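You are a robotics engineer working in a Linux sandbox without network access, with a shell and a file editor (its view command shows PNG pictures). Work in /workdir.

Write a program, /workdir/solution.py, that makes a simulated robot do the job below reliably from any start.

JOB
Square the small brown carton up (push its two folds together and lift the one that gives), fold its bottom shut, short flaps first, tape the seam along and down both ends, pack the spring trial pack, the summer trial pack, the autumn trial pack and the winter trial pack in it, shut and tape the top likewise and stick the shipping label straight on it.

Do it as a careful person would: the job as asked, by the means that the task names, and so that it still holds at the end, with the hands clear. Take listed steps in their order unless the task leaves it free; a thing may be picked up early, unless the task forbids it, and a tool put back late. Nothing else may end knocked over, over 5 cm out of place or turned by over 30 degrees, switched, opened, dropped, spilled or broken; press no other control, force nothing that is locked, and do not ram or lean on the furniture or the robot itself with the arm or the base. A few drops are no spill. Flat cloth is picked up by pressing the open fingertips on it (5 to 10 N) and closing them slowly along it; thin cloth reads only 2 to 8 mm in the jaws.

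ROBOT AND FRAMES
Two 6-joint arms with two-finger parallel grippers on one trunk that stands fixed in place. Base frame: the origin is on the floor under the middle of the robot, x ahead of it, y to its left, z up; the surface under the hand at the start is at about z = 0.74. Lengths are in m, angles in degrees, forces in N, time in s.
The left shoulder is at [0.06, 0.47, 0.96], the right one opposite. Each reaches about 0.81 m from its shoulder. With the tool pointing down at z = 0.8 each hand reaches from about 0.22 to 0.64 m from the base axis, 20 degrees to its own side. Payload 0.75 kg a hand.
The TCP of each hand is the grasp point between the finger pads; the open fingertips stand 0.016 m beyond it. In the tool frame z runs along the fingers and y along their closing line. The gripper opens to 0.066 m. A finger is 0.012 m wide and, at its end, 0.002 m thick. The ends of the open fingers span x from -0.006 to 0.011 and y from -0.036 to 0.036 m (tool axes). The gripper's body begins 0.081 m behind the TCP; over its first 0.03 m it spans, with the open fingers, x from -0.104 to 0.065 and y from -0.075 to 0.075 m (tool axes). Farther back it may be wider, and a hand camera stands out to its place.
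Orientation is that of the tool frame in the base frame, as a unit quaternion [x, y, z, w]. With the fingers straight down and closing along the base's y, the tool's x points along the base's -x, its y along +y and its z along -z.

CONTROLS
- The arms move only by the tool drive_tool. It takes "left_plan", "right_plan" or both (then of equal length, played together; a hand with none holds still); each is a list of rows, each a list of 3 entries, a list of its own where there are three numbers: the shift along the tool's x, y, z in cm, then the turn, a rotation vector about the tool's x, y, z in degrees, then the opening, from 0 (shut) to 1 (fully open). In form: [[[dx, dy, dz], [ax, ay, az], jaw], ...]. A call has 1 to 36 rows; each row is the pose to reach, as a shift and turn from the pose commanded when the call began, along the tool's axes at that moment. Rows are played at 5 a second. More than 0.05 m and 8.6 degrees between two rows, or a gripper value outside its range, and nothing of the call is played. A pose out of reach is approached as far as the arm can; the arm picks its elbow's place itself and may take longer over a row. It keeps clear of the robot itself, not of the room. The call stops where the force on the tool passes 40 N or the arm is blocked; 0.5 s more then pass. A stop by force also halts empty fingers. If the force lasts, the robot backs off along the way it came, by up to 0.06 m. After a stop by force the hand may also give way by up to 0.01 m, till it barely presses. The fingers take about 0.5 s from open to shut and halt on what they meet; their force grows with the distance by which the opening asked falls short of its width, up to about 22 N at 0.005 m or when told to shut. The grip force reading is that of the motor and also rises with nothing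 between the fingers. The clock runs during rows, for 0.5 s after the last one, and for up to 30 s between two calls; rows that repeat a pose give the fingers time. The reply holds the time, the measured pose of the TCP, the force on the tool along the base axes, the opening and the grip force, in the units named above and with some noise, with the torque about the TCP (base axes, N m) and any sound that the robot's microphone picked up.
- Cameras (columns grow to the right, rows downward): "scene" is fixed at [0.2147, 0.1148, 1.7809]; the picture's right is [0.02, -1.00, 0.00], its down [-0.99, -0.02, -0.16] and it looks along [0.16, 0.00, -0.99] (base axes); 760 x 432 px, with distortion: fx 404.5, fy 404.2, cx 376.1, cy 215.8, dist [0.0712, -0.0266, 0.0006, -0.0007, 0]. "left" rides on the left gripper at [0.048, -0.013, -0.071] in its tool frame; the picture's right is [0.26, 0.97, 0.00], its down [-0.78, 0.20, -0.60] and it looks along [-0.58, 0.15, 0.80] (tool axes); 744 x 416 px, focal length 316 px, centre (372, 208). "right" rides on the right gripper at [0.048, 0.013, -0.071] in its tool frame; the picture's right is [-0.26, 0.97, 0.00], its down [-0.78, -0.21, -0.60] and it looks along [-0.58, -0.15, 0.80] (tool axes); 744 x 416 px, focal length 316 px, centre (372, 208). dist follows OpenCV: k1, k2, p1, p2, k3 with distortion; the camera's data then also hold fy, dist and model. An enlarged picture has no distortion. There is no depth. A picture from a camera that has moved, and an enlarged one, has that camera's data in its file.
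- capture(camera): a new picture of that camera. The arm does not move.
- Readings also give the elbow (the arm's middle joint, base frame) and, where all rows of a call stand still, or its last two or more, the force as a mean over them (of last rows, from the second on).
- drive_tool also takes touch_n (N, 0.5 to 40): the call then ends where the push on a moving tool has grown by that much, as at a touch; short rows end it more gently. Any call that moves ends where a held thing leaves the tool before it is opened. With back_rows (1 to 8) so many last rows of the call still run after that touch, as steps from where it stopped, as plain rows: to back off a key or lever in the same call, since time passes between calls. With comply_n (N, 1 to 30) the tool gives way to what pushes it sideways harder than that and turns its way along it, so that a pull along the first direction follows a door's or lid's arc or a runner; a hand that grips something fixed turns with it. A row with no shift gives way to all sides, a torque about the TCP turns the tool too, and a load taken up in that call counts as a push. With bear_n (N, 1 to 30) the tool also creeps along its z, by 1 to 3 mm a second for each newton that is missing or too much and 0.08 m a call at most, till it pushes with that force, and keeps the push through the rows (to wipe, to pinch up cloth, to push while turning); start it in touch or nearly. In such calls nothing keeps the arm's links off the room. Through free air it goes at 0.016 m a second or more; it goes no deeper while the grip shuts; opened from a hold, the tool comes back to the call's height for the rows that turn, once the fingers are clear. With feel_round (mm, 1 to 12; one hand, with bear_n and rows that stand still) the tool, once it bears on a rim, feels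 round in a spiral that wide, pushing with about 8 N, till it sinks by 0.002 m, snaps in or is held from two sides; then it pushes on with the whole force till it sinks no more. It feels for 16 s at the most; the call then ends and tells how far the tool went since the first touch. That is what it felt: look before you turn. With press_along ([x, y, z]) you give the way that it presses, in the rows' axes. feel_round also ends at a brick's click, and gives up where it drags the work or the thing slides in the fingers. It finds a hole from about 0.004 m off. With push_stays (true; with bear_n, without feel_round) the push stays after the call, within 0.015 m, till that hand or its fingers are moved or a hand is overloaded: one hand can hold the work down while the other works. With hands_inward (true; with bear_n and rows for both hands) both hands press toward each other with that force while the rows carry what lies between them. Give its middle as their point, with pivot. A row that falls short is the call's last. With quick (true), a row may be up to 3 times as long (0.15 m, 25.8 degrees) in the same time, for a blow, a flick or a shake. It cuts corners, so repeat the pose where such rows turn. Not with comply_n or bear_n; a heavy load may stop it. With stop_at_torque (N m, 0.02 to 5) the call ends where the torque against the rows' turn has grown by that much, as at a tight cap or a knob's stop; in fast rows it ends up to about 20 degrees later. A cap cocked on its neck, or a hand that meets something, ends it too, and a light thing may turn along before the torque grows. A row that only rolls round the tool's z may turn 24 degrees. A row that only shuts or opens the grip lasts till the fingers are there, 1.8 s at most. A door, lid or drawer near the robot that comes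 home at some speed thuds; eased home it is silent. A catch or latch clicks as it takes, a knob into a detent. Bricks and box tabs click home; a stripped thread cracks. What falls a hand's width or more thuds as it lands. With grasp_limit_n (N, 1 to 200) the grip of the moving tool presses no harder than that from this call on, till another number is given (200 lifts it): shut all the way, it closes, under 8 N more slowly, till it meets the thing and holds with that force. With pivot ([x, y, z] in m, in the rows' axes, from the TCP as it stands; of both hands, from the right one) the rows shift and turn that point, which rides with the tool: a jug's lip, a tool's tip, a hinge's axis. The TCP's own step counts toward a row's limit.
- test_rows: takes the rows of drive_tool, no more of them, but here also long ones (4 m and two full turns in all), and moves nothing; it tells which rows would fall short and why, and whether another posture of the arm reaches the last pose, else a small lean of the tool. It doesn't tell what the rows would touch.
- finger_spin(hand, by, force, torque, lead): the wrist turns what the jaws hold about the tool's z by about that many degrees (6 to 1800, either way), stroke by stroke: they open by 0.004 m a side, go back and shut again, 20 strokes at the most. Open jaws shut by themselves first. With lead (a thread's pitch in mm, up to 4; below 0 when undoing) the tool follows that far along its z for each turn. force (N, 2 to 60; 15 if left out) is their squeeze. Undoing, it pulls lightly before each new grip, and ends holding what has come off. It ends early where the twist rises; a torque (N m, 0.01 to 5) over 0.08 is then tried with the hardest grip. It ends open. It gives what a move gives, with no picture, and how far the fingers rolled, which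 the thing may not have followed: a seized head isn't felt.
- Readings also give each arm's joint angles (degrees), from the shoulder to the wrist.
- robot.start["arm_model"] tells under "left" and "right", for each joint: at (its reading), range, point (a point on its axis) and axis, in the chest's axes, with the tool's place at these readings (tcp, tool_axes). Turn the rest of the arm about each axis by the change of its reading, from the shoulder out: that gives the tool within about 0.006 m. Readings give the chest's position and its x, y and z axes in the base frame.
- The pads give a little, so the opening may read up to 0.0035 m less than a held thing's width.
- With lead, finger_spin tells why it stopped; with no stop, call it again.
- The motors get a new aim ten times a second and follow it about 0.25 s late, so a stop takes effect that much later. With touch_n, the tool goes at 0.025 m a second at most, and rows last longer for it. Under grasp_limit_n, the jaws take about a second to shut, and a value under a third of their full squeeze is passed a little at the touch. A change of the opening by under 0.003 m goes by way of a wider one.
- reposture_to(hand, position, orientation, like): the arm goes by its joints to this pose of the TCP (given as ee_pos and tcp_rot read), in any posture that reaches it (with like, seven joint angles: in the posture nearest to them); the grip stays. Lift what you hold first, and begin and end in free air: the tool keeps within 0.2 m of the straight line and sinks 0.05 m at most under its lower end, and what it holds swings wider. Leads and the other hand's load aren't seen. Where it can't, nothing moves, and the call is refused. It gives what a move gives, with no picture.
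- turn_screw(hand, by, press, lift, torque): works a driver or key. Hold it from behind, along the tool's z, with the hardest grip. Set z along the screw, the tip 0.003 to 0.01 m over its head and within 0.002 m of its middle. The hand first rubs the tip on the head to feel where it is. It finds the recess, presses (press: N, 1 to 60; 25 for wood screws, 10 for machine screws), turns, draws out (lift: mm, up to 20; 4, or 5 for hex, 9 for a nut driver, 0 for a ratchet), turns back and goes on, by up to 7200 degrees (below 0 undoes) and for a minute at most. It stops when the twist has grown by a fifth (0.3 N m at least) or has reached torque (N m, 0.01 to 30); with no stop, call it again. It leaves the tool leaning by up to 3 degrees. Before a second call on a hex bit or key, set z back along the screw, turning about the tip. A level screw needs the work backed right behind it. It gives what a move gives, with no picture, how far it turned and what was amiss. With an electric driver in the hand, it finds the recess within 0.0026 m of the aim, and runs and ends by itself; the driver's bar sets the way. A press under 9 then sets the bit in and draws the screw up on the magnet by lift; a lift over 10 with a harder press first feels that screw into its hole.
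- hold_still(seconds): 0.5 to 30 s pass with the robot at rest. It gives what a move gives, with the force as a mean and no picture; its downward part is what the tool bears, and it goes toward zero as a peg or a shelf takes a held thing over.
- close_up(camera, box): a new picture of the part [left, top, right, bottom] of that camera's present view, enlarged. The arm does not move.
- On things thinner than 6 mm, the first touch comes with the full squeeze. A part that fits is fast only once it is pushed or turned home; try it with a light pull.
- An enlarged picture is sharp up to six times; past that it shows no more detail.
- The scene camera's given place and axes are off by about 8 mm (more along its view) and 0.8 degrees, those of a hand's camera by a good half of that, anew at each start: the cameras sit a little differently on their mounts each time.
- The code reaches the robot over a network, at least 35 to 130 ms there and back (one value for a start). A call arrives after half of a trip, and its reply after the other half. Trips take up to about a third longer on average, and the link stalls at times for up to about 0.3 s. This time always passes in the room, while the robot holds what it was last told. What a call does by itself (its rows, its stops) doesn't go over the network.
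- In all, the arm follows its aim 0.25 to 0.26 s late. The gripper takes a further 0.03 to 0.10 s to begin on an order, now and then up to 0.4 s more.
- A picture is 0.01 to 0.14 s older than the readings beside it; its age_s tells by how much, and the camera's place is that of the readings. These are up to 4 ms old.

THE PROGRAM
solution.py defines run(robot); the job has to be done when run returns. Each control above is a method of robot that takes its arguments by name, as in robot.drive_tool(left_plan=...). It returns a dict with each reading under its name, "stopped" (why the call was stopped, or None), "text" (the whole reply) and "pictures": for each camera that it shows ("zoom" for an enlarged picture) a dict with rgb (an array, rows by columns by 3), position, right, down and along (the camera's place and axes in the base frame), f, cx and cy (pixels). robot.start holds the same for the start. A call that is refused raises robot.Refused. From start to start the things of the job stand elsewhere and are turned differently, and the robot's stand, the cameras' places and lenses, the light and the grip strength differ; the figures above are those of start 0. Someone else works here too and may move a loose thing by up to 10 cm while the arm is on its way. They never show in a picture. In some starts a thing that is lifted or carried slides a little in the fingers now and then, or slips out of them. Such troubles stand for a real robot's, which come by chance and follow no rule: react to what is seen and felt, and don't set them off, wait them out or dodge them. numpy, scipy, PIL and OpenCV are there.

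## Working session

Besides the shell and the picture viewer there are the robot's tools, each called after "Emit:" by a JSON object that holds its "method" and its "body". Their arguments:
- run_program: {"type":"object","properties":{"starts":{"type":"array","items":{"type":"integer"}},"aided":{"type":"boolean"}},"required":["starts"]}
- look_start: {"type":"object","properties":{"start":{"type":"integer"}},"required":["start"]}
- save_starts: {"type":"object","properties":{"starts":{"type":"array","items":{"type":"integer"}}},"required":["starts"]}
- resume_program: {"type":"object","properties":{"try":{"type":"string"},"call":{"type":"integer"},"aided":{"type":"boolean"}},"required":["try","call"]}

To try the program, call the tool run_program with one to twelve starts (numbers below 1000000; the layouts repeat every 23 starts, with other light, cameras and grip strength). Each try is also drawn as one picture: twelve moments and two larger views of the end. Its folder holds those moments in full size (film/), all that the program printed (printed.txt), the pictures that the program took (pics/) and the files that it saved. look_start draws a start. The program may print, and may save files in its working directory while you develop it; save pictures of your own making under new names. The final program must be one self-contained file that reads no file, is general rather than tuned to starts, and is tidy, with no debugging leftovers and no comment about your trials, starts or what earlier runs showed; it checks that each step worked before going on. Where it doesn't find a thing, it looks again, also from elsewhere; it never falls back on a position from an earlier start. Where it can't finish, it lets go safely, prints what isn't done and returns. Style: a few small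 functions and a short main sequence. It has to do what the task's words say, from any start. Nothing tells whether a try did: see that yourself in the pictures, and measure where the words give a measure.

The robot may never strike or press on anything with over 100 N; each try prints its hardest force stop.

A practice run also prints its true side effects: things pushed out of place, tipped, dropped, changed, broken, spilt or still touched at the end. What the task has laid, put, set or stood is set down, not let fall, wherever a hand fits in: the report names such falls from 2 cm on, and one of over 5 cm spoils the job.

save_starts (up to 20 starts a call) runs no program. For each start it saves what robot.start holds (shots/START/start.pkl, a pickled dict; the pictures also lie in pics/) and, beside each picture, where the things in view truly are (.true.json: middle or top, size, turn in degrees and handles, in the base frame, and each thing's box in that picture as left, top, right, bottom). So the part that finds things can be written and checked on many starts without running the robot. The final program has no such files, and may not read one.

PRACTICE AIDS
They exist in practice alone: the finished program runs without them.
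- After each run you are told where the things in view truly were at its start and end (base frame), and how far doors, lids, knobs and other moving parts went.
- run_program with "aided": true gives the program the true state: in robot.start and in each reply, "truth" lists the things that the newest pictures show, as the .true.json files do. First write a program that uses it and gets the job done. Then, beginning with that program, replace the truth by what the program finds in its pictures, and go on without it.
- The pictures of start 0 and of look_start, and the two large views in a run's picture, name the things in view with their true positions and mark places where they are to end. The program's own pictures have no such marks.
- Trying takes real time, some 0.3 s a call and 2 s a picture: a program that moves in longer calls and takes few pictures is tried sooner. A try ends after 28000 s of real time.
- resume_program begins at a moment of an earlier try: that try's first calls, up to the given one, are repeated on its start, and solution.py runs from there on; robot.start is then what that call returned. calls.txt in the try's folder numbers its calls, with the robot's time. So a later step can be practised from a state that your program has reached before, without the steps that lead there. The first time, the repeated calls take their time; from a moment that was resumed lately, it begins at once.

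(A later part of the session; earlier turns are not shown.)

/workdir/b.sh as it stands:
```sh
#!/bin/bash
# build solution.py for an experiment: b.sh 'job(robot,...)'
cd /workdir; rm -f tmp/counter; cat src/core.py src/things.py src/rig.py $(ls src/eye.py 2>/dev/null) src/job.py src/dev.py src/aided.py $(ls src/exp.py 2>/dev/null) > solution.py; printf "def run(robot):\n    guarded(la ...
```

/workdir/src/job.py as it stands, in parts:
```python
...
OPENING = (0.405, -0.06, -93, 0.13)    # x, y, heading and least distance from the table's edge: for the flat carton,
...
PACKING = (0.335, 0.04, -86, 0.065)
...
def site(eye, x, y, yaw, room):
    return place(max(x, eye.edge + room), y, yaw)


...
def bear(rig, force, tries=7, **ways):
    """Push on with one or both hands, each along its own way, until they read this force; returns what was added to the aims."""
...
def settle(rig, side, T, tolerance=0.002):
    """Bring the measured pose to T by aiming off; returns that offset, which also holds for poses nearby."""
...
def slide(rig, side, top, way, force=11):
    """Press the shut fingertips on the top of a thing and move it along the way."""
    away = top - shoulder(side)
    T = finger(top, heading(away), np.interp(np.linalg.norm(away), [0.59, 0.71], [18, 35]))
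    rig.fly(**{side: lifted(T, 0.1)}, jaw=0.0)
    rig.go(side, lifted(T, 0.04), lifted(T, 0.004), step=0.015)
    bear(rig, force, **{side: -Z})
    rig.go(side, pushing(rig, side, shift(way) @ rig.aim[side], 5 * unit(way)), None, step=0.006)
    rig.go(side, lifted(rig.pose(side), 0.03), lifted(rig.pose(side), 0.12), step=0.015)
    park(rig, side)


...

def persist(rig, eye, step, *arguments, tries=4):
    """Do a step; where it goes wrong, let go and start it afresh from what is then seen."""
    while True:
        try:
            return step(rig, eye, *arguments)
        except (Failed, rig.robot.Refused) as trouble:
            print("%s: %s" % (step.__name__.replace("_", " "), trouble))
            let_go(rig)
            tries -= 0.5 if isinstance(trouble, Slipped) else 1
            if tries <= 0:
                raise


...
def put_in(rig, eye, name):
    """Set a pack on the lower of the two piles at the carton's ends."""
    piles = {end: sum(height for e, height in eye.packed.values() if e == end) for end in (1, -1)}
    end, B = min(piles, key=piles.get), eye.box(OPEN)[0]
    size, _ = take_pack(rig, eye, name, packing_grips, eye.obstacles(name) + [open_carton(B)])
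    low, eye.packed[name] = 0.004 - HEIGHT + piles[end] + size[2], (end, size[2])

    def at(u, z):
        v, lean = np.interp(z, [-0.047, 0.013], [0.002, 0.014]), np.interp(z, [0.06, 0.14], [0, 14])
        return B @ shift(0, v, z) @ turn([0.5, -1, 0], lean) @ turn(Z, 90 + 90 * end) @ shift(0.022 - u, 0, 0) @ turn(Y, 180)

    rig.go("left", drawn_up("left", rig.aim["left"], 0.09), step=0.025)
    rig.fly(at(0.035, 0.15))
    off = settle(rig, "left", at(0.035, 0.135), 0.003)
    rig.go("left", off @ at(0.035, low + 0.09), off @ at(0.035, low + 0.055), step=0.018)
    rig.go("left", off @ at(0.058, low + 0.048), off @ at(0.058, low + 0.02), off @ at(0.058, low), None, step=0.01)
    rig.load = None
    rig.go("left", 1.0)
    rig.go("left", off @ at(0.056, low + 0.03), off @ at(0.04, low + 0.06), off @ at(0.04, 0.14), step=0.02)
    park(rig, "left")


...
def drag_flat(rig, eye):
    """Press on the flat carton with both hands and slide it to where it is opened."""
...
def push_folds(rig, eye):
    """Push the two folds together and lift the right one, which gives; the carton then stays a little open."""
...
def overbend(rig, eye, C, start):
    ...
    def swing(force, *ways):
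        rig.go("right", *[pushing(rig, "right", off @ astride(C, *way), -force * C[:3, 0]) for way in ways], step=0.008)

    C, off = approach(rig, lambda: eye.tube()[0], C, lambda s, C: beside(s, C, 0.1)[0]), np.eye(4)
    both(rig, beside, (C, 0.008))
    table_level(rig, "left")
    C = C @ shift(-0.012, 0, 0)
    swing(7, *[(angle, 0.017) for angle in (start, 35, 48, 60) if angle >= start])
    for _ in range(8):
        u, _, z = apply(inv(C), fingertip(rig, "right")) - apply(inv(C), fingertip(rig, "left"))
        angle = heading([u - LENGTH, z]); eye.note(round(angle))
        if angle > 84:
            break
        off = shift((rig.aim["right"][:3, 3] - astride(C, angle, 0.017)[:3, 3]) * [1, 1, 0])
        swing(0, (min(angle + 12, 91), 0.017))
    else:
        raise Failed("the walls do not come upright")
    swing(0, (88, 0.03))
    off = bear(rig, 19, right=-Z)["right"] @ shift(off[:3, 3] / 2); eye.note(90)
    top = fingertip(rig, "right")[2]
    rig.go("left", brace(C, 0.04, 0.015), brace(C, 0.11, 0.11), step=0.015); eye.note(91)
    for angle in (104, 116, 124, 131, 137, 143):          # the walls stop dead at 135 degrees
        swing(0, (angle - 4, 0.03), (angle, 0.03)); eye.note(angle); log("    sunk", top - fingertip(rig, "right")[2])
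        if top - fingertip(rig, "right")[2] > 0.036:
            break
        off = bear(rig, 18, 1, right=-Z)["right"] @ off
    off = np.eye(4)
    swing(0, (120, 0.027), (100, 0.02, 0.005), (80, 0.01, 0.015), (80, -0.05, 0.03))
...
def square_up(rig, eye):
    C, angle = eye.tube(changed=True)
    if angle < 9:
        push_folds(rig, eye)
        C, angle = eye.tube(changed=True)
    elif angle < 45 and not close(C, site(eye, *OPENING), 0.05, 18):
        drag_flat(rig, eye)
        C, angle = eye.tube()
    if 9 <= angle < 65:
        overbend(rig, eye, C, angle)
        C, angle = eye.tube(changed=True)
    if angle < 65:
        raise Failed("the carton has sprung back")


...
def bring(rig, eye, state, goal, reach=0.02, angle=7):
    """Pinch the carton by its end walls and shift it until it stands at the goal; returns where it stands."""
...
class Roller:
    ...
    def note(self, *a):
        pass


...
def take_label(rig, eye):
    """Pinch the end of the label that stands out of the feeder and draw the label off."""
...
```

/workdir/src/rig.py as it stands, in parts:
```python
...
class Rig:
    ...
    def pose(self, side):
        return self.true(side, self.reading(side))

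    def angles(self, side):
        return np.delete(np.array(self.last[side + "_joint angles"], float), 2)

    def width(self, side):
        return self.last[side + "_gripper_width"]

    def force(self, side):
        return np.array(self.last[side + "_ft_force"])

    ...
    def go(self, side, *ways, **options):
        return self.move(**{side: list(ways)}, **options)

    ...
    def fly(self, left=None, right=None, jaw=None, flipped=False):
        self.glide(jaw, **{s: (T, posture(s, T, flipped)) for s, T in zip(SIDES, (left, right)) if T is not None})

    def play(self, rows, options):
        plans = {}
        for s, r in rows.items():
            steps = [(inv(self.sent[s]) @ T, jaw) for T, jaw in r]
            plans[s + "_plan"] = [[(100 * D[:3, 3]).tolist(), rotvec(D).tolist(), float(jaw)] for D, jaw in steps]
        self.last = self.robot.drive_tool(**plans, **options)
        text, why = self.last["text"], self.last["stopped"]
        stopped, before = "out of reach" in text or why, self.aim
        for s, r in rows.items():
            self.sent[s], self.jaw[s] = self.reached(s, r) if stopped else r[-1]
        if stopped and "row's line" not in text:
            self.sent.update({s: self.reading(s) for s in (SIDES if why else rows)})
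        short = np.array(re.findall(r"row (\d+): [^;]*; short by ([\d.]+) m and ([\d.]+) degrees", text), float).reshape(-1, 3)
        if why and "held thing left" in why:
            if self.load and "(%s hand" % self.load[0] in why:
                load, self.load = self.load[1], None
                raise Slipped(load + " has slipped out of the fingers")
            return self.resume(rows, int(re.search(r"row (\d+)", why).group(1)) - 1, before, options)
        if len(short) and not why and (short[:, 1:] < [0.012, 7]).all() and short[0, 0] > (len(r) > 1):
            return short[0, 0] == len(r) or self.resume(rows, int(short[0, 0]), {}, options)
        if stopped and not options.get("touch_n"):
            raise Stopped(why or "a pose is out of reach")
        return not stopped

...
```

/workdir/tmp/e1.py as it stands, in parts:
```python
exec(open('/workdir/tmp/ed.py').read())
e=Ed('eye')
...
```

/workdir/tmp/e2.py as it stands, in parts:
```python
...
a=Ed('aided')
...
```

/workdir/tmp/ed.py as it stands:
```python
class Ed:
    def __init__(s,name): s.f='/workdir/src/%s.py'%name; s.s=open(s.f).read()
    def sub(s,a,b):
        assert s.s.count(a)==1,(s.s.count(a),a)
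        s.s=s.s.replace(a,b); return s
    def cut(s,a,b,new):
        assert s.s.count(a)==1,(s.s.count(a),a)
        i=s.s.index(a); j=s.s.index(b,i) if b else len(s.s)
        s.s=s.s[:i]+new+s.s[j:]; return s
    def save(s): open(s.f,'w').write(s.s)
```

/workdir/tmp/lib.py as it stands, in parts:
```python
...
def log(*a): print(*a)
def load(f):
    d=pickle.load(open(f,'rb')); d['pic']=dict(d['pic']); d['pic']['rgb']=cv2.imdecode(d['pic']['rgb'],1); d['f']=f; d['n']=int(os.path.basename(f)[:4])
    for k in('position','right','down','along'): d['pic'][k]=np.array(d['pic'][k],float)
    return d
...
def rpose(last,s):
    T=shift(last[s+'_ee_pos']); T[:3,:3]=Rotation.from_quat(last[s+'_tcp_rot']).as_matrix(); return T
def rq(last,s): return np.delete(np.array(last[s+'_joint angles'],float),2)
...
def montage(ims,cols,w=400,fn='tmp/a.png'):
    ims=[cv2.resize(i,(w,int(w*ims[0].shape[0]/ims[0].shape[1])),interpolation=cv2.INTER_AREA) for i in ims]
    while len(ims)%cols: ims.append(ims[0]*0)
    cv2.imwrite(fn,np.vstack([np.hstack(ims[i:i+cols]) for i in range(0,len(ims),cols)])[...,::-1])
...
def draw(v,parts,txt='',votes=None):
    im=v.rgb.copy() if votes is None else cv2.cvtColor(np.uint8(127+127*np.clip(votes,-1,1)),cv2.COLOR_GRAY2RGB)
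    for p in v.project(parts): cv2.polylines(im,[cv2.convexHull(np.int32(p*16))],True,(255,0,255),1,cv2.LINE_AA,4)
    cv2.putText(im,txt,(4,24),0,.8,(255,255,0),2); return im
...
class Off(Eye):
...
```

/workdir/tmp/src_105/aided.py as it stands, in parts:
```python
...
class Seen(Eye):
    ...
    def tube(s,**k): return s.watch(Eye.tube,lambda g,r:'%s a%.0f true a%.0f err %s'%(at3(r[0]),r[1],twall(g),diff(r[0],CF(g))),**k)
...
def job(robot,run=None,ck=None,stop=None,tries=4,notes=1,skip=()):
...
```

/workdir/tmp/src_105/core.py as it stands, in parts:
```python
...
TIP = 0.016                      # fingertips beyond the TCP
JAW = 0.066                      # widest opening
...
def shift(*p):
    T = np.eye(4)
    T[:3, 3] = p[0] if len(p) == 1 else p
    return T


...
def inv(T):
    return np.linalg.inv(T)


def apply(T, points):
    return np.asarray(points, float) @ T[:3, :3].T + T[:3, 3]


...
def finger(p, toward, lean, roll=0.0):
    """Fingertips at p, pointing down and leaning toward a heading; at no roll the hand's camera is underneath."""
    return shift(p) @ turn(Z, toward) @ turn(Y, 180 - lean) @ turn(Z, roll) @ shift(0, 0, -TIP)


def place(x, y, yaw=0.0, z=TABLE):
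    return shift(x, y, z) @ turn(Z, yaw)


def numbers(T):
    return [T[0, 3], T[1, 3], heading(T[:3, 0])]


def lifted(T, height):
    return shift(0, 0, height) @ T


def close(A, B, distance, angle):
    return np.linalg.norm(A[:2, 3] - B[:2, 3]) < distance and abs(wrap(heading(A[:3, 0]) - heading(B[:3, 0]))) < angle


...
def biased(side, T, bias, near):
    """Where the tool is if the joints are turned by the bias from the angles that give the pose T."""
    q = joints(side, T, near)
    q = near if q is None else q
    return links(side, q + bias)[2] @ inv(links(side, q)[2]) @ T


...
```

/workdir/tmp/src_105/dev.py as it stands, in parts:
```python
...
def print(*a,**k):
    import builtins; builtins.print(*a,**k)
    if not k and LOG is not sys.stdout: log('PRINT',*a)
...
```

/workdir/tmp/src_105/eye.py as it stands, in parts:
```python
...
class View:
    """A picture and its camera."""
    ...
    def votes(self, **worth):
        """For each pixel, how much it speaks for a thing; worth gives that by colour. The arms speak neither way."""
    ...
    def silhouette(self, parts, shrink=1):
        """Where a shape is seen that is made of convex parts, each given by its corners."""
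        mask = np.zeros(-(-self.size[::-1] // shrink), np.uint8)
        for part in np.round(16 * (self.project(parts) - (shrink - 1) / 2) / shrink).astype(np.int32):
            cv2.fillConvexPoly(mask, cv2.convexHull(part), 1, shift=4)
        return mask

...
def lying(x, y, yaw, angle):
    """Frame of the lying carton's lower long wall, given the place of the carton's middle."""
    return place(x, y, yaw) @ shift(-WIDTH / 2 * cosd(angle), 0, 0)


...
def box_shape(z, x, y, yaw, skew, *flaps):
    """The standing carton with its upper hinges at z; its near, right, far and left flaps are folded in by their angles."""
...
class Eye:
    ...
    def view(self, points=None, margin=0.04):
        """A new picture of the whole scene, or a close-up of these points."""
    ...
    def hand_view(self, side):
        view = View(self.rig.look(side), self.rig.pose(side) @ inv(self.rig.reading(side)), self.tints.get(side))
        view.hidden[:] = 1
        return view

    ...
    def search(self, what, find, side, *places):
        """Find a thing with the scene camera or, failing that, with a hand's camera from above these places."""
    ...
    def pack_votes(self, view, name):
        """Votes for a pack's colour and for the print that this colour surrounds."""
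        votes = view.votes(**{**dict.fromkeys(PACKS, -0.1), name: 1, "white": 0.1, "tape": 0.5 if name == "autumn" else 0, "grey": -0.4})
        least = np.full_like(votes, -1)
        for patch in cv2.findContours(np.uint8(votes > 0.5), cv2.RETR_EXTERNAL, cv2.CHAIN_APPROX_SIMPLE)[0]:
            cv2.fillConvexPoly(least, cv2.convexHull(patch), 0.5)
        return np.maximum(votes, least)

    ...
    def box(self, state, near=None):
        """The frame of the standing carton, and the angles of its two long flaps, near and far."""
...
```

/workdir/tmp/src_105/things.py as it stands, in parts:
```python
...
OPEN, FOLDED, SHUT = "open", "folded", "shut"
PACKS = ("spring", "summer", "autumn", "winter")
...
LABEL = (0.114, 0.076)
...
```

View /workdir/runs/105_start293/film.png

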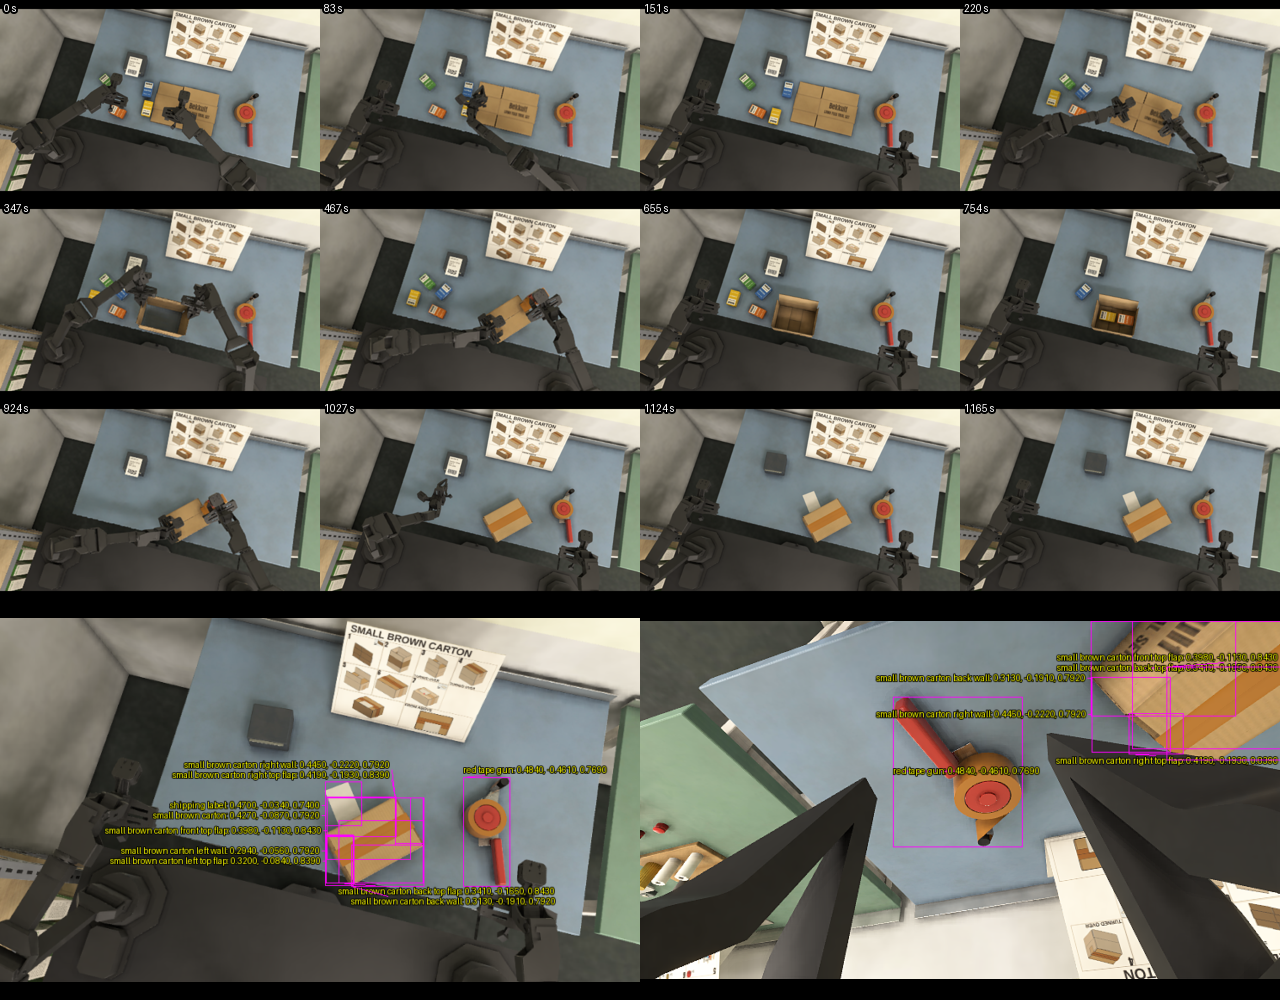

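View /workdir/runs/105_start289/film.png

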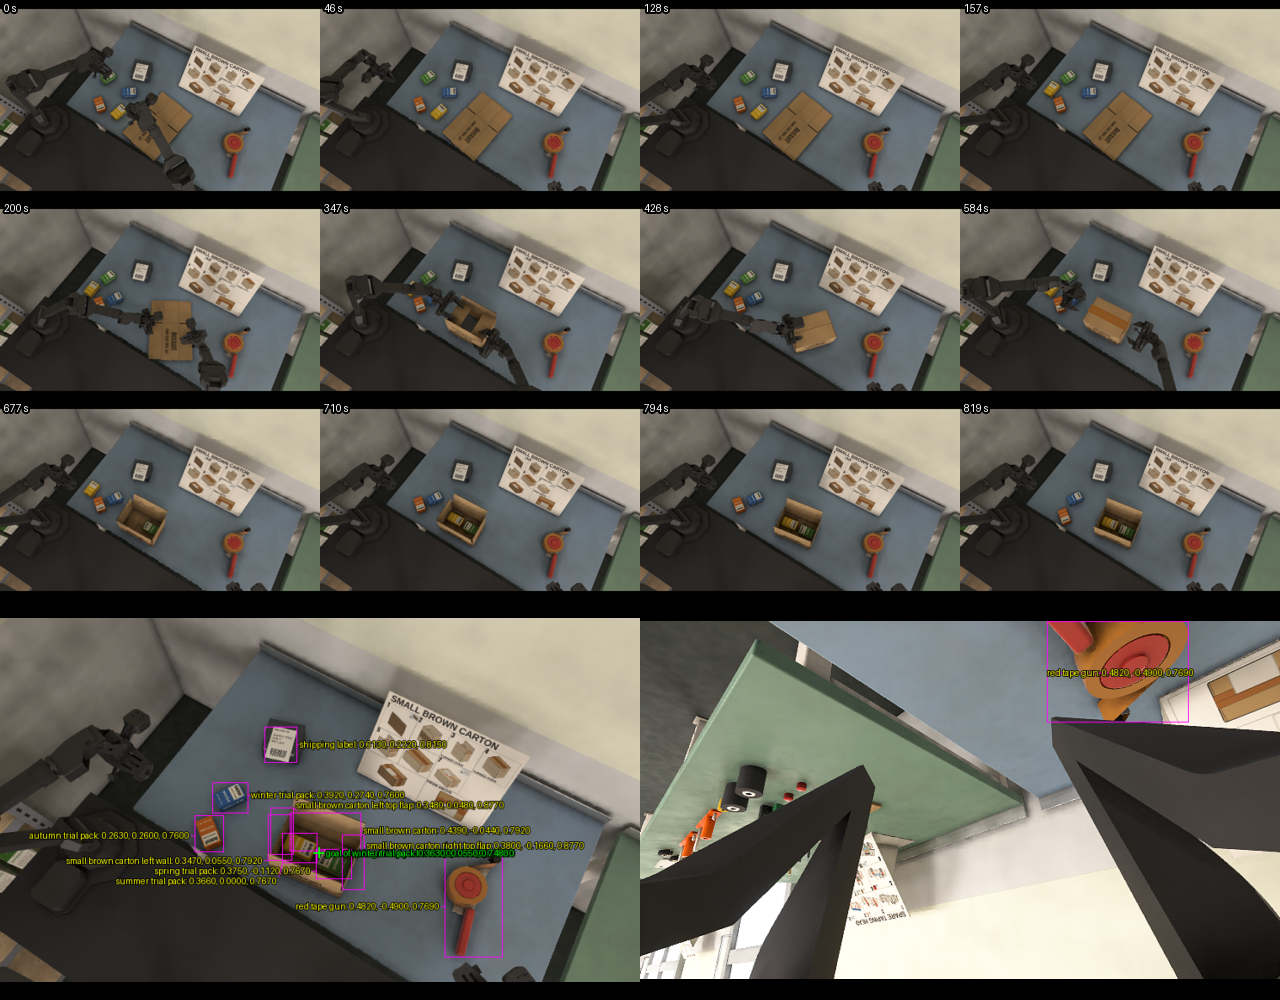

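```bash
cd /workdir; sed -n '400,470p' runs/105_start289/calls.txt | tr '\n' ';' | sed 's/drive_tool/d/g; s/ s / /g'; echo; ls runs/105_start289/pics/*.png | tail -32 | xargs -n1 basename | tr '\n' ' '; echo; sed -n '605,680p' runs/105_start293/calls.txt | tr '\n' ';' | sed 's/drive_tool/d/g; s/ s / /g'; echo; echo; tail -42 runs/105_start294/calls.txt | tr '\n' ';' | sed 's/drive_tool/d/g; s/ s / /g'; echo;  ls runs/105_start293/pics/*.png | tail -32 | xargs -n1 basename | tr '\n' ' '
```

```text
400 709.9 capture;401 710.4 close_up;402 713.8 d;403 716.0 d;404 717.0 d;405 718.6 d;406 721.4 d;407 723.1 reposture_to;408 724.1 reposture_to;409 725.3 d;410 725.5 close_up;411 726.2 capture;412 726.7 capture;413 727.0 close_up;414 730.9 d;415 733.3 d;416 734.4 d;417 736.0 d;418 739.0 d;419 740.6 reposture_to;420 741.7 reposture_to;421 743.1 d;422 743.2 close_up;423 744.0 capture;424 744.5 capture;425 745.0 close_up;426 747.1 d;427 747.2 capture;428 748.5 d;429 751.4 d;430 752.4 d;431 752.5 capture;432 753.7 d;433 754.5 d;434 757.4 d;435 758.9 d;436 761.3 d;437 762.7 d;438 769.8 d;439 775.5 d;440 776.8 d;441 777.7 d;442 779.3 d;443 783.3 d;444 785.0 reposture_to;445 786.0 reposture_to;446 787.0 d;447 787.2 close_up;448 789.9 d;449 790.0 capture;450 792.7 d;451 792.9 close_up;452 793.5 capture;453 793.9 capture;454 794.4 close_up;455 796.5 d;456 796.6 capture;457 798.1 d;458 801.0 d;459 802.0 d;460 802.2 capture;461 803.3 d;462 804.2 d;463 807.0 d;464 808.2 d;465 809.5 d;466 811.1 d;467 815.2 d;468 816.9 reposture_to;469 817.9 reposture_to;470 819.3 d;
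396_scene.png 397_zoom.png 400_left.png 416_zoom.png 417_zoom.png 418_scene.png 419_scene.png 420_zoom.png 423_left.png 437_zoom.png 438_zoom.png 439_scene.png 440_scene.png 441_zoom.png 450_zoom.png 451_scene.png 452_scene.png 453_zoom.png 462_zoom.png 463_scene.png 464_scene.png 465_zoom.png 467_left.png 471_left.png 488_zoom.png 490_left.png 492_zoom.png 493_scene.png 494_scene.png 495_zoom.png 497_left.png 501_left.png 
605 1026.5 d;606 1026.7 capture;607 1026.9 close_up;608 1028.3 d;609 1029.2 d;610 1030.1 d;611 1030.9 d;612 1031.8 d;613 1034.3 d;614 1040.1 d;615 1042.8 d;616 1043.7 d;617 1044.7 d;618 1045.5 d;619 1049.2 d;620 1051.8 d;621 1053.0 d;622 1054.5 d;623 1055.3 d;624 1058.1 d;625 1059.4 d;626 1060.6 d;627 1061.7 d;628 1062.5 d;629 1068.5 d;630 1075.2 d;631 1081.8 d;632 1083.6 d;633 1086.5 reposture_to;634 1089.3 d;635 1089.5 close_up;636 1089.8 close_up;637 1090.7 d;638 1092.3 d;639 1093.2 d;640 1094.2 reposture_to;641 1095.2 reposture_to;642 1096.2 d;643 1096.3 close_up;644 1096.7 close_up;645 1096.9 capture;646 1097.1 close_up;647 1099.0 d;648 1099.2 capture;649 1101.0 d;650 1104.5 reposture_to;651 1105.8 d;652 1105.9 capture;653 1106.2 close_up;654 1110.9 d;655 1111.1 capture;656 1113.0 d;657 1114.6 d;658 1114.7 capture;659 1116.2 d;660 1117.2 d;661 1118.8 d;662 1119.7 d;663 1120.7 reposture_to;664 1121.7 reposture_to;665 1122.8 d;666 1122.9 close_up;667 1123.4 close_up;668 1123.7 capture;669 1123.9 close_up;670 1125.9 d;671 1126.0 capture;672 1128.0 d;673 1131.7 reposture_to;674 1133.0 d;675 1133.1 capture;676 1133.3 close_up;677 1138.2 d;678 1138.3 capture;679 1140.2 d;680 1141.8 d;

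555 922.3 reposture_to;556 924.7 d;557 928.7 d;558 928.8 close_up;559 929.4 close_up;560 934.3 d;561 934.4 capture;562 934.5 capture;563 939.4 d;564 939.5 close_up;565 940.1 close_up;566 940.4 capture;567 940.6 close_up;568 944.0 reposture_to;569 945.5 d;570 945.5 capture;571 945.8 close_up;572 947.1 d;573 947.9 d;574 948.8 d;575 949.6 d;576 952.0 d;577 957.6 d;578 960.0 d;579 960.7 d;580 964.1 d;581 966.8 d;582 967.9 d;583 969.3 d;584 971.7 d;585 972.9 d;586 973.9 d;587 974.8 d;588 975.7 d;589 981.7 d;590 988.2 d;591 994.8 d;592 996.6 d;593 999.4 reposture_to;594 1002.1 d;595 1002.1 close_up;596 1002.6 close_up;
644_zoom.png 645_zoom.png 646_scene.png 647_zoom.png 650_scene.png 651_zoom.png 680_zoom.png 681_zoom.png 688_zoom.png 689_zoom.png 690_scene.png 691_zoom.png 693_left.png 697_scene.png 698_zoom.png 700_left.png 703_left.png 711_zoom.png 712_zoom.png 713_scene.png 714_zoom.png 716_left.png 720_scene.png 721_zoom.png 723_left.png 726_left.png 734_zoom.png 735_zoom.png 736_scene.png 737_zoom.png 739_left.png 742_left.png 
```

View /workdir/runs/105_start296/film.png

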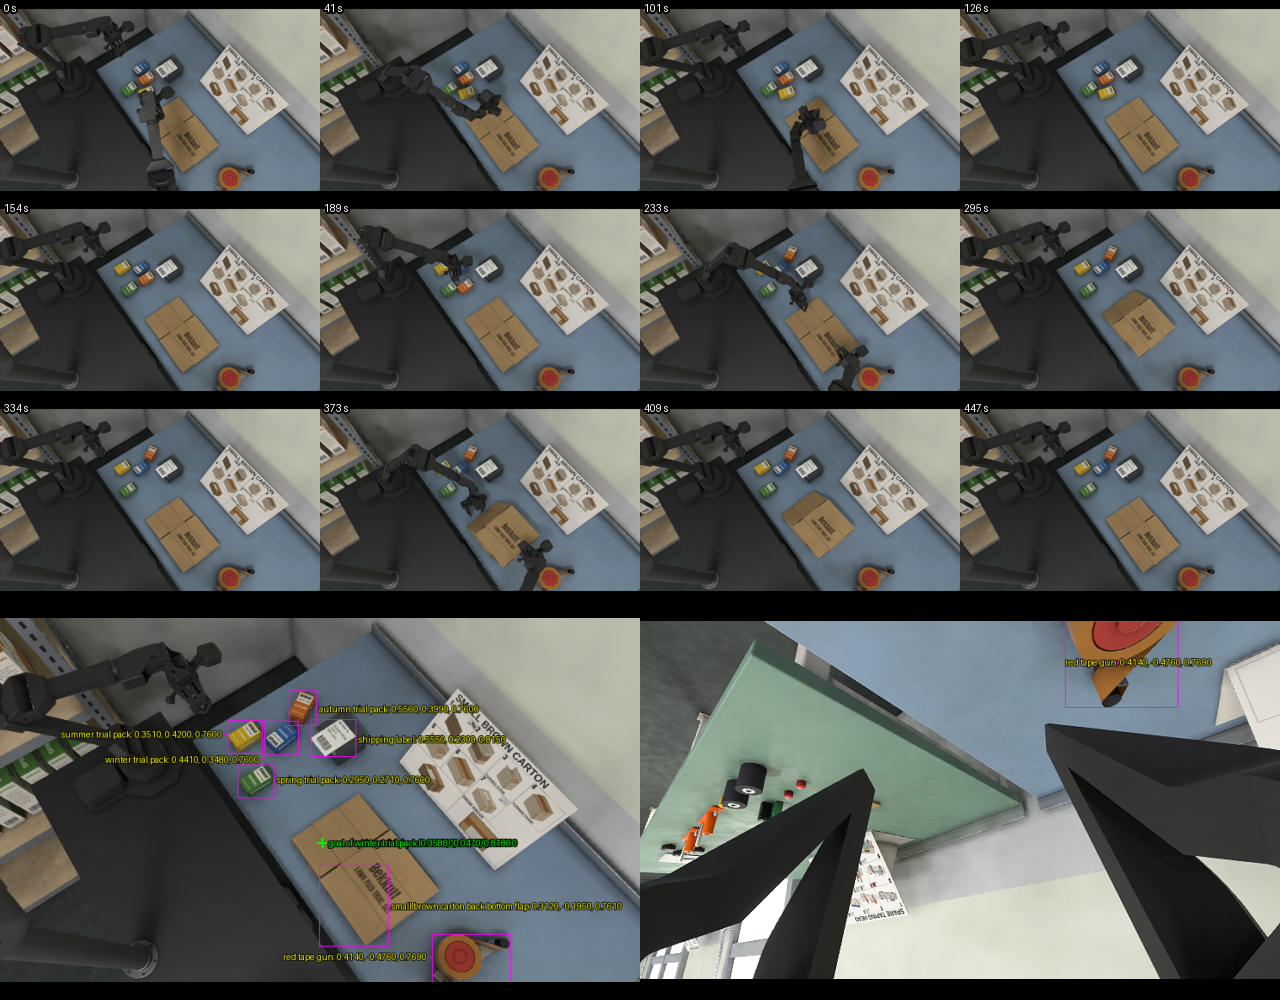

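```bash
cd /workdir; cat > tmp/m.py <<'EOF'
import sys,cv2,numpy as np,glob
r=sys.argv[1]; ims=[]
for n in sys.argv[3:]:
    f=glob.glob('/workdir/runs/%s/pics/%s_*.png'%(r,n))[0]; im=cv2.resize(cv2.imread(f),(520,296),interpolation=cv2.INTER_AREA); cv2.putText(im,n,(4,22),0,.7,(0,255,255),2); ims.append(im)
c=int(sys.argv[2])
while len(ims)%c: ims.append(ims[0]*0)
cv2.imwrite('/workdir/tmp/a.png',np.vstack([np.hstack(ims[i:i+c]) for i in range(0,len(ims),c)]))
EOF
python3 tmp/m.py 105_start289 3 440 441 453 464 465 467 471 490 494 495 497 501; sed -n '/^def pull_free/,/^def take_pack/p' tmp/src_102/job.py
```

```text
def pull_free(rig, P, size, others):
    """Press on a pack that the fingers cannot get at, and slide it to where they can."""
    def cost(way):
        Q = shift(way) @ P
        return easiest(Q, packing_grips(size), others)[1] + 1000 * (gap(Q, size, points) < 0.003) + 200 * np.linalg.norm(way)

    points, away = np.vstack([outline(Q, s, 9) for Q, s in others]), P[:3, 3] - shoulder("left")
    way = min([far * np.array([cosd(a), sind(a), 0]) for far in (0.06, 0.045, 0.03) for a in (180, 150, 210, 120, 240, 90, 270)], key=cost)
    T = finger(apply(P, size[2] * Z), heading(away), np.interp(np.linalg.norm(away), [0.6, 0.72], [18, 35])); log("   pull", way)
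    rig.fly(lifted(T, 0.1), jaw=0.0)
    rig.go("left", lifted(T, 0.04), lifted(T, 0.004), step=0.015)
    bear(rig, 11, left=-Z)
    rig.go("left", pushing(rig, "left", shift(way) @ rig.aim["left"], 5 * unit(way)), None, step=0.006)
    rig.go("left", lifted(rig.pose("left"), 0.03), lifted(rig.pose("left"), 0.12), step=0.015)
    park(rig, "left")


def take_pack(rig, eye, name, grips, others):
```

View /workdir/tmp/a.png

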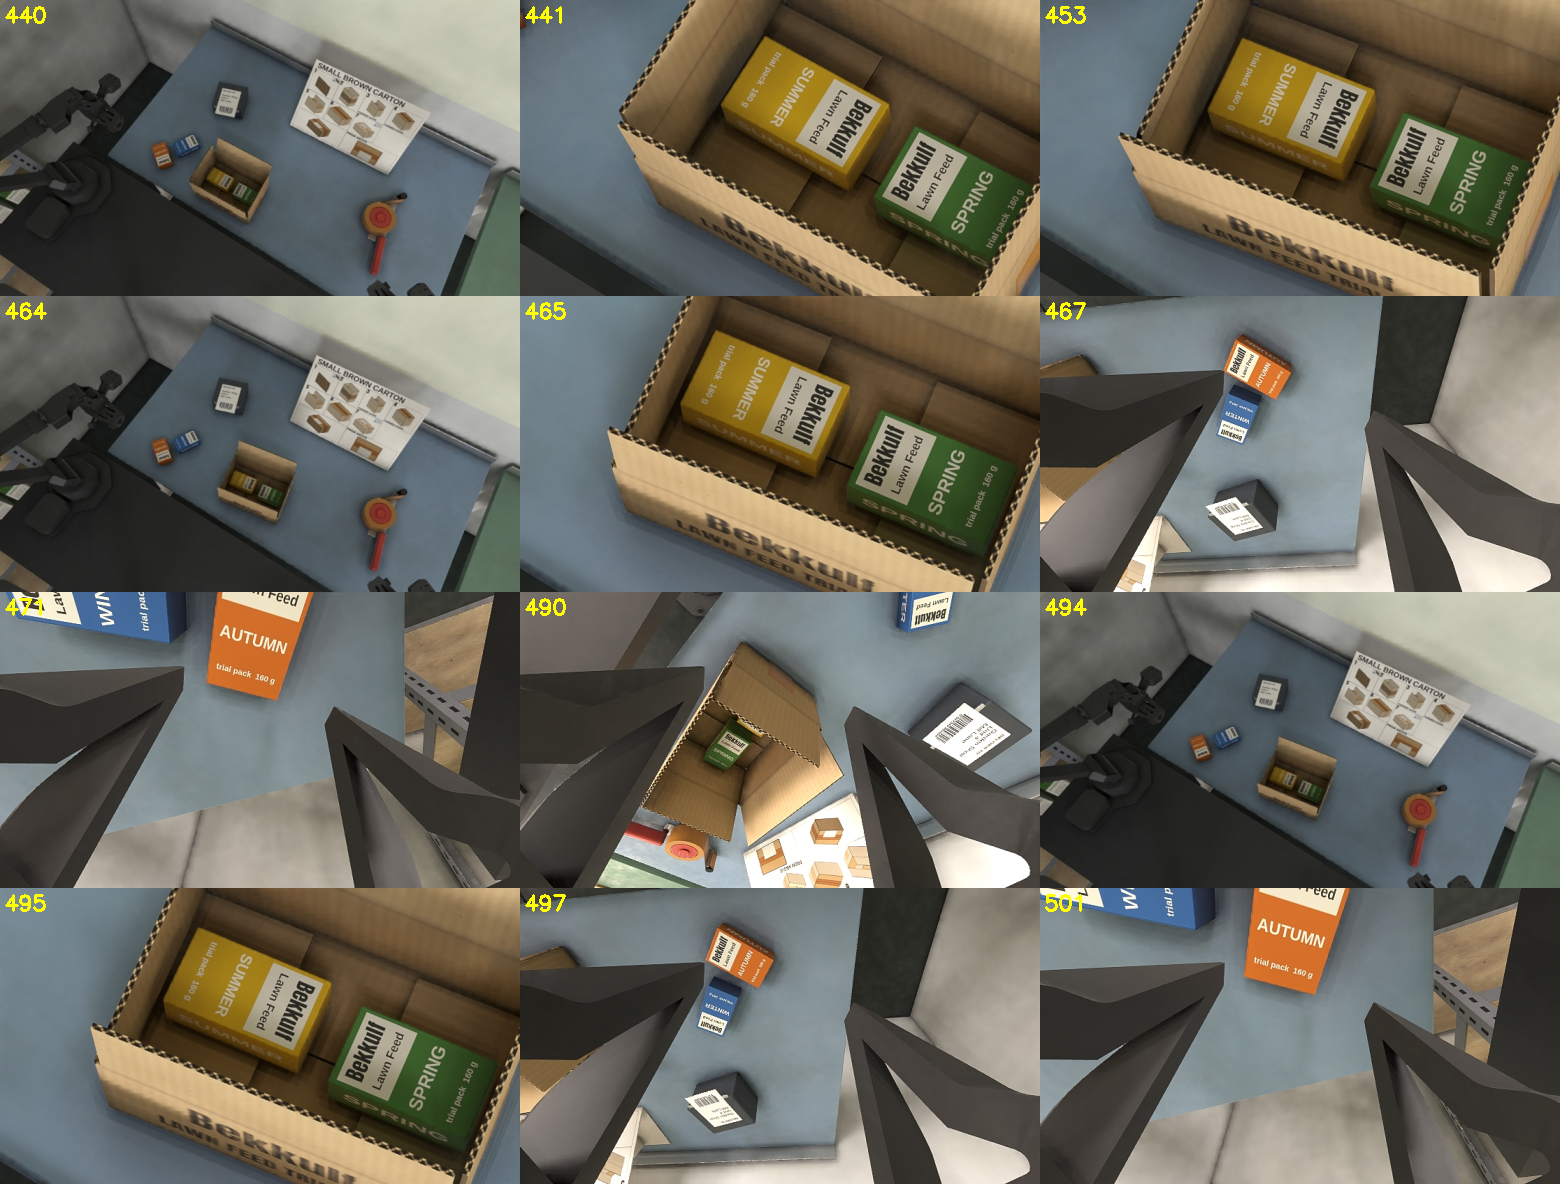

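```bash
cd /workdir; cat >> tmp/lib.py <<'EOF'
def pic(run,n):
    f=glob.glob('runs/%s/pics/%03d_*.png'%(run,n))[0]; p=json.load(open(f[:-4]+'.json')); p['rgb']=cv2.imread(f)[...,::-1].copy()
    for k in('position','right','down','along'): p[k]=np.array(p[k],float)
    return p
EOF
cat > tmp/p1.py <<'EOF'
exec(open('/workdir/tmp/lib.py').read())
r='105_start289'; tint=View(pic(r,1)).tint; print(tint); e=Off([],tint); ims=[]
for n in (440,441):
    v=View(pic(r,n),tint=tint); raw=v.votes(**{**dict.fromkeys(PACKS, -0.1), 'autumn': 1, "white": 0.1, "tape": 0.5, "grey": -0.4})
    ims+=[draw(v,np.zeros((0,3,3)),'raw',raw),draw(v,np.zeros((0,3,3)),'hull',e.pack_votes(v,'autumn')),draw(v,np.zeros((0,3,3)),'in',v.votes(autumn=1))]
montage(ims,3,520)
EOF
python3 tmp/p1.py; cat > tmp/f2.py <<'EOF'
exec(open('/workdir/tmp/lib.py').read())
for r in sorted(glob.glob('runs/%s*'%sys.argv[1])):
    L=open(r+'/log.txt').read(); m=re.search(r'== 5 .*?\n((?:.*\n)*?)(== 6|FIN|GAVE)',L).group(1)
    ns=[int(x) for x in re.findall(r'tube #(\d+)',m)]; a,b=ns[-2],ns[-1]; print(r[5:],a,b,re.findall(r'tube #\d+ (.*) m0',m)[-2]); out=[]
    for k in range(a+1,b-2):
        d,e,_,_=pickle.load(open(r+'/ck/%d.pkl'%k,'rb')); l=d['last']; C=lying(*e['lying']); s='right'
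        T=inv(C)@biased(s,rpose(l,s),d['bias'][s],rq(l,s)); A=inv(C)@d['aim'][s]; p=apply(T,[0,-JAW/2,TIP]); q=apply(A,[0,-JAW/2,TIP]); F=C[:3,:3].T@l[s+'_ft_force']
        if p[2]>0.1: out.append('(%d %d|%d %d|F%d %d)'%(1000*p[0],1000*p[2],1000*(q-p)[0],1000*(q-p)[2],F[0],F[2]))
    print('  ',' '.join(out[:10]))
EOF
python3 tmp/f2.py 102
```

```text
(array([-0.1387,  0.0753], dtype=float32), np.float32(89.97743))
102_start275 178 198 0.436 -0.065 -89 32.0
   (161 102|-13 11|F5 0) (142 118|-20 2|F10 4) (112 132|-16 -2|F9 6) (93 129|-20 3|F11 0) (92 127|-13 -7|F12 14) (92 127|-11 -10|F12 18) (84 124|-4 -8|F2 8) (61 118|-3 -6|F1 6) (56 116|3 -12|F-2 8) (160 182|2 15|F0 -3)
102_start276 144 166 0.402 -0.074 -91 27.0
   (157 104|-6 9|F3 -1) (140 119|-14 4|F7 2) (112 134|-12 -3|F8 4) (91 133|-15 0|F9 2) (91 125|-9 -5|F5 3) (91 120|-6 -8|F6 13) (90 119|-4 -11|F6 15) (90 119|-3 -14|F6 17) (88 118|0 -13|F1 11) (61 111|1 -10|F1 8)
102_start277 142 157 0.437 -0.083 -87 32.0
   (165 101|-19 12|F7 3) (150 113|-29 5|F13 5) (131 126|-35 0|F15 9) (93 128|-24 3|F13 9) (91 127|-34 -7|F20 20) (61 121|-4 -1|F1 6) (49 116|-2 0|F1 6) (44 112|4 -5|F-2 8) (163 179|0 17|F0 -3)
102_start278 147 165 0.399 -0.061 -87 28.0
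   (158 107|-9 5|F4 -2) (138 124|-14 -1|F8 4) (104 132|-6 -1|F4 0) (95 127|-13 -7|F14 10) (95 126|-12 -12|F13 17) (86 124|-3 -11|F1 7) (61 119|-1 -10|F2 6) (56 116|5 -15|F-1 9) (35 102|3 -11|F0 6) (161 188|1 9|F0 -1)
102_start279 162 180 0.417 -0.075 -93 30.0
   (157 107|-7 6|F3 -1) (137 124|-11 0|F6 2) (105 136|-6 -4|F5 2) (94 127|-9 -7|F13 10) (93 127|-7 -13|F12 16) (89 125|-2 -11|F1 7) (61 119|0 -10|F2 5) (58 116|5 -15|F-1 10) (36 102|4 -12|F0 4) (162 190|0 7|F0 -2)
102_start280 144 162 0.407 -0.072 -93 30.0
   (163 108|-12 5|F11 4) (147 123|-21 -1|F15 7) (124 136|-23 -6|F16 9) (94 134|-21 -2|F17 6) (93 134|-19 -14|F19 22) (77 130|-3 -10|F3 8) (55 123|-1 -7|F2 6) (51 120|5 -13|F-1 6) (32 103|1 -6|F1 5) (161 187|1 10|F0 -3)
102_start281 156 175 0.393 -0.068 -90 25.0
   (157 106|-6 7|F3 -2) (141 120|-15 2|F8 2) (114 134|-14 -4|F10 5) (92 133|-19 0|F12 1) (92 126|-11 -6|F9 7) (91 125|-8 -12|F11 17) (85 124|-3 -11|F1 8) (62 118|-2 -10|F3 7) (57 116|4 -15|F-1 8) (163 188|0 9|F0 -3)
102_start282 174 192 0.398 -0.078 -86 26.0
   (148 109|-25 8|F11 4) (125 124|-26 1|F12 7) (94 129|-22 3|F9 3) (93 125|-28 -6|F20 20) (73 122|-8 -2|F1 9) (56 117|-6 -1|F1 6) (51 114|0 -6|F-2 10) (164 182|-1 15|F0 -3)
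102_start283 148 169 0.403 -0.073 -90 25.0
   (157 106|-7 7|F2 -1) (138 122|-13 1|F7 2) (107 134|-8 -3|F5 1) (96 135|-14 -2|F11 3) (96 128|-8 -9|F6 6) (96 122|-6 -10|F6 12) (96 121|-4 -13|F5 15) (96 120|-3 -16|F6 17) (93 119|0 -15|F2 11) (66 113|0 -13|F2 9)
102_start284 143 161 0.403 -0.073 -93 29.0
   (163 106|-12 7|F6 1) (147 120|-20 0|F13 5) (120 133|-19 -5|F12 8) (95 132|-21 0|F17 5) (93 131|-16 -11|F18 19) (82 128|-6 -8|F3 7) (59 122|-3 -7|F3 5) (56 120|2 -12|F-2 8) (33 104|1 -7|F1 5) (164 187|-1 9|F0 -3)
102_start285 146 166 0.395 -0.074 -93 28.0
   (159 106|-7 7|F5 -1) (140 122|-13 0|F9 3) (110 134|-9 -3|F8 3) (96 133|-15 0|F11 2) (95 128|-8 -8|F11 14) (95 127|-6 -10|F11 15) (94 126|-5 -11|F11 17) (90 125|0 -10|F2 9) (62 119|0 -8|F2 7) (59 116|5 -14|F0 9)
102_start286 126 143 0.397 -0.074 -92 29.0
   (159 107|-9 6|F6 0) (141 122|-15 -2|F12 5) (110 133|-10 -3|F6 2) (94 132|-15 0|F15 4) (93 131|-8 -11|F14 19) (87 129|-2 -9|F2 8) (59 123|0 -7|F1 7) (55 121|6 -13|F-1 9) (35 104|3 -7|F0 3) (162 186|0 10|F-1 -2)
```

View /workdir/tmp/a.png

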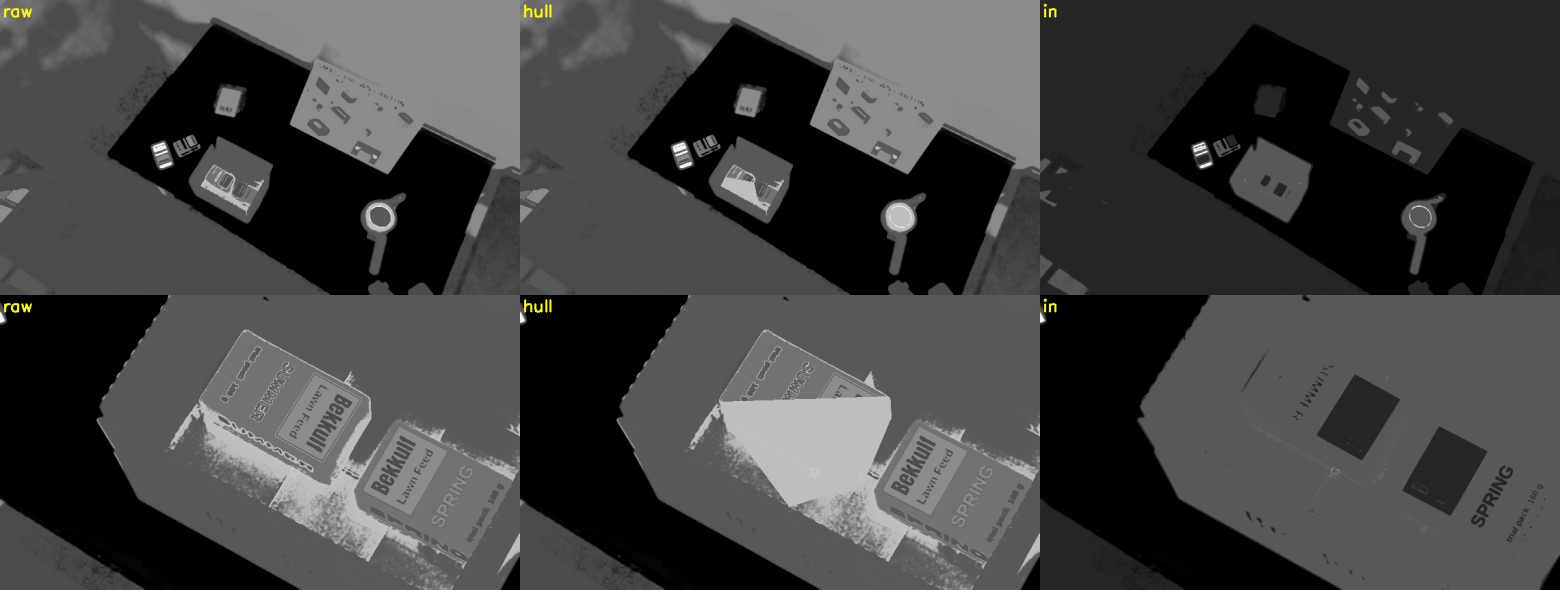

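```bash
cd /workdir; grep -n -m1 -B32 reposture runs/105_start292/calls.txt | tr '\n' ';' | sed 's/drive_tool/d/g; s/ s / /g; s/[0-9]*-//g'; echo; cat > tmp/e.py <<'EOF'
exec(open('/workdir/tmp/ed.py').read())
Ed('job').sub('''        if angle > 84:
''','''        if angle > (72 if rig.force("right") @ C[:3, 0] > 18 else 84):        # upright, the far wall meets the left hand
''').sub('''    swing(0, (88, 0.03))
    off = bear(rig, 19, right=-Z)["right"] @ shift(off[:3, 3] / 2); eye.note(90)
''','''    off = shift(off[:3, 3] / 2 + 0.007 * Z)
    swing(0, (88, 0.03))
    off = bear(rig, 19, right=-Z)["right"] @ off; eye.note(90)
''').cut('''    if angle < 9:
        push_folds''','''    if 9 <= angle < 65:''','''    if 9 <= angle < 45 and not close(C, site(eye, *OPENING), 0.05, 18):
        drag_flat(rig, eye)
        C, angle = eye.tube()
    if angle < 9:
        push_folds(rig, eye)
        C, angle = eye.tube(changed=True)
''').sub('*arguments, tries=4):','*arguments, tries=5):').sub('''    rig.go(side, lifted(T, 0.04), lifted(T, 0.004), step=0.015)
''','''    rig.go(side, lifted(T, 0.04), lifted(T, 0.02), lifted(T, 0.01), step=0.015)
''').sub('end, B = min(piles, key=piles.get), eye.box(OPEN)[0]','end, B = min(piles, key=piles.get), bring(rig, eye, OPEN, PACKING, 0.045, 15)').save()
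Ed('eye').sub('''        least = np.full_like(votes, -1)
''','''        if self.standing is not None:                     # the carton's shaded inside looks orange
            votes *= 1 - view.silhouette(box_shape(self.standing[2, 3], *numbers(self.standing), 0, 0, 0, 0, 0)) * (votes > 0)
        least = np.full_like(votes, -1)
''').save()
EOF
python3 tmp/e.py; grep -h -A1 '== 1[1-4] ' runs/102*/log.txt runs/09[89]*/log.txt | grep box | awk '{print $4,$5,$6}' | sort | uniq | awk 'NR%6==0' | tr '\n' ';'; grep -h 'edge' runs/102*/log.txt | cut -c1-14 | tr '\n' ' '; cat > tmp/j1.py <<'EOF'
import glob,re
for f in sorted(glob.glob('/workdir/runs/09[0-9]_*/log.txt')+glob.glob('/workdir/runs/10*/log.txt')):
    p=None
    for m in re.finditer(r'(box|tube) #(\d+) (?:\w+ )?([-\d.]+) ([-\d.]+) ([-\d]+)',open(f).read()):
        c=(m[1],int(m[2]),float(m[3]),float(m[4]))
        if p and p[0]==c[0] and c[1]-p[1]<=4 and abs(p[2]-c[2])+abs(p[3]-c[3])>0.025: print(f[14:26],p,c)
        p=c
EOF
python3 tmp/j1.py
```

```text
82 167.8 capture;83 169.0 d;84 169.8 d;85 172.5 d;86 174.0 d;87 176.7 d;88 180.4 d;89 182.1 d;90 182.9 d;91 185.1 d;92 186.2 d;93 187.6 d;94 189.2 d;95 189.4 capture;96 189.8 close_up;97 190.0 capture;98 191.0 capture;99 191.7 close_up;100 191.9 capture;101 192.7 close_up;102 197.3 d;103 197.4 close_up;104 199.0 d;105 200.3 d;106 201.1 d;107 202.0 d;108 202.8 d;109 203.6 d;110 205.3 d;111 207.2 d;112 208.8 d;113 213.3 d;114:114 215.2 reposture_to;
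0.331 0.029 -87;0.332 0.037 -90;0.333 0.038 -90;0.335 0.033 -87;0.336 0.027 -87;0.336 0.042 -89;0.339 0.039 -87;0.341 0.034 -88;0.342 0.036 -88;0.350 0.034 -87;0.357 0.041 -91;0.364 0.029 -87;  edge 0.312 c   edge 0.196 c   edge 0.300 c   edge 0.204 c   edge 0.202 c   edge 0.248 c   edge 0.198 c   edge 0.202 c   edge 0.200 c   edge 0.256 c   edge 0.196 c   edge 0.168 c 
```

```bash
cd /workdir; cat > src/exp.py <<'EOF'
def test(robot):
    k=int(os.getcwd().split('start')[1])
    if k!=293: return job(robot,stop=6,notes=1)
    g,eye=job(robot,stop=1)
    def truth(tag):
        eye.view(g.pose('left')[:3,3],0.15); t=g.robot.truth['shipping label']; eye.hand_view('left'); log('TRUE',tag,'#%d'%g.robot.n,t['centre'],t['yaw'],t['tilt'],apply(inv(g.pose('left')),t['centre']),g.width('left'),g.last['left_finger_force'],g.angles('left'))
    eye.note=truth
    L=place(0.398,-0.125,-48,0.847)
    hold=lambda x,z: L @ finger([0.018 - LABEL[0] / 2 + x, 0, z], 0, 70, -90)
    take_label(g,eye); truth('taken')
    g.fly(hold(0.02,0.1),flipped=True); truth('flown'); settle(g,'left',hold(0.02,0.085)); truth('hover')
    for k in range(4):
        g.fly(place(0.5,0.23,0,0.86)@inv(L)@hold(0.02,0.1),flipped=True); g.fly(hold(0.02,0.1),flipped=True); truth('again')
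EOF
./b.sh 'test(robot)'
```

```text
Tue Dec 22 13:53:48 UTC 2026
```

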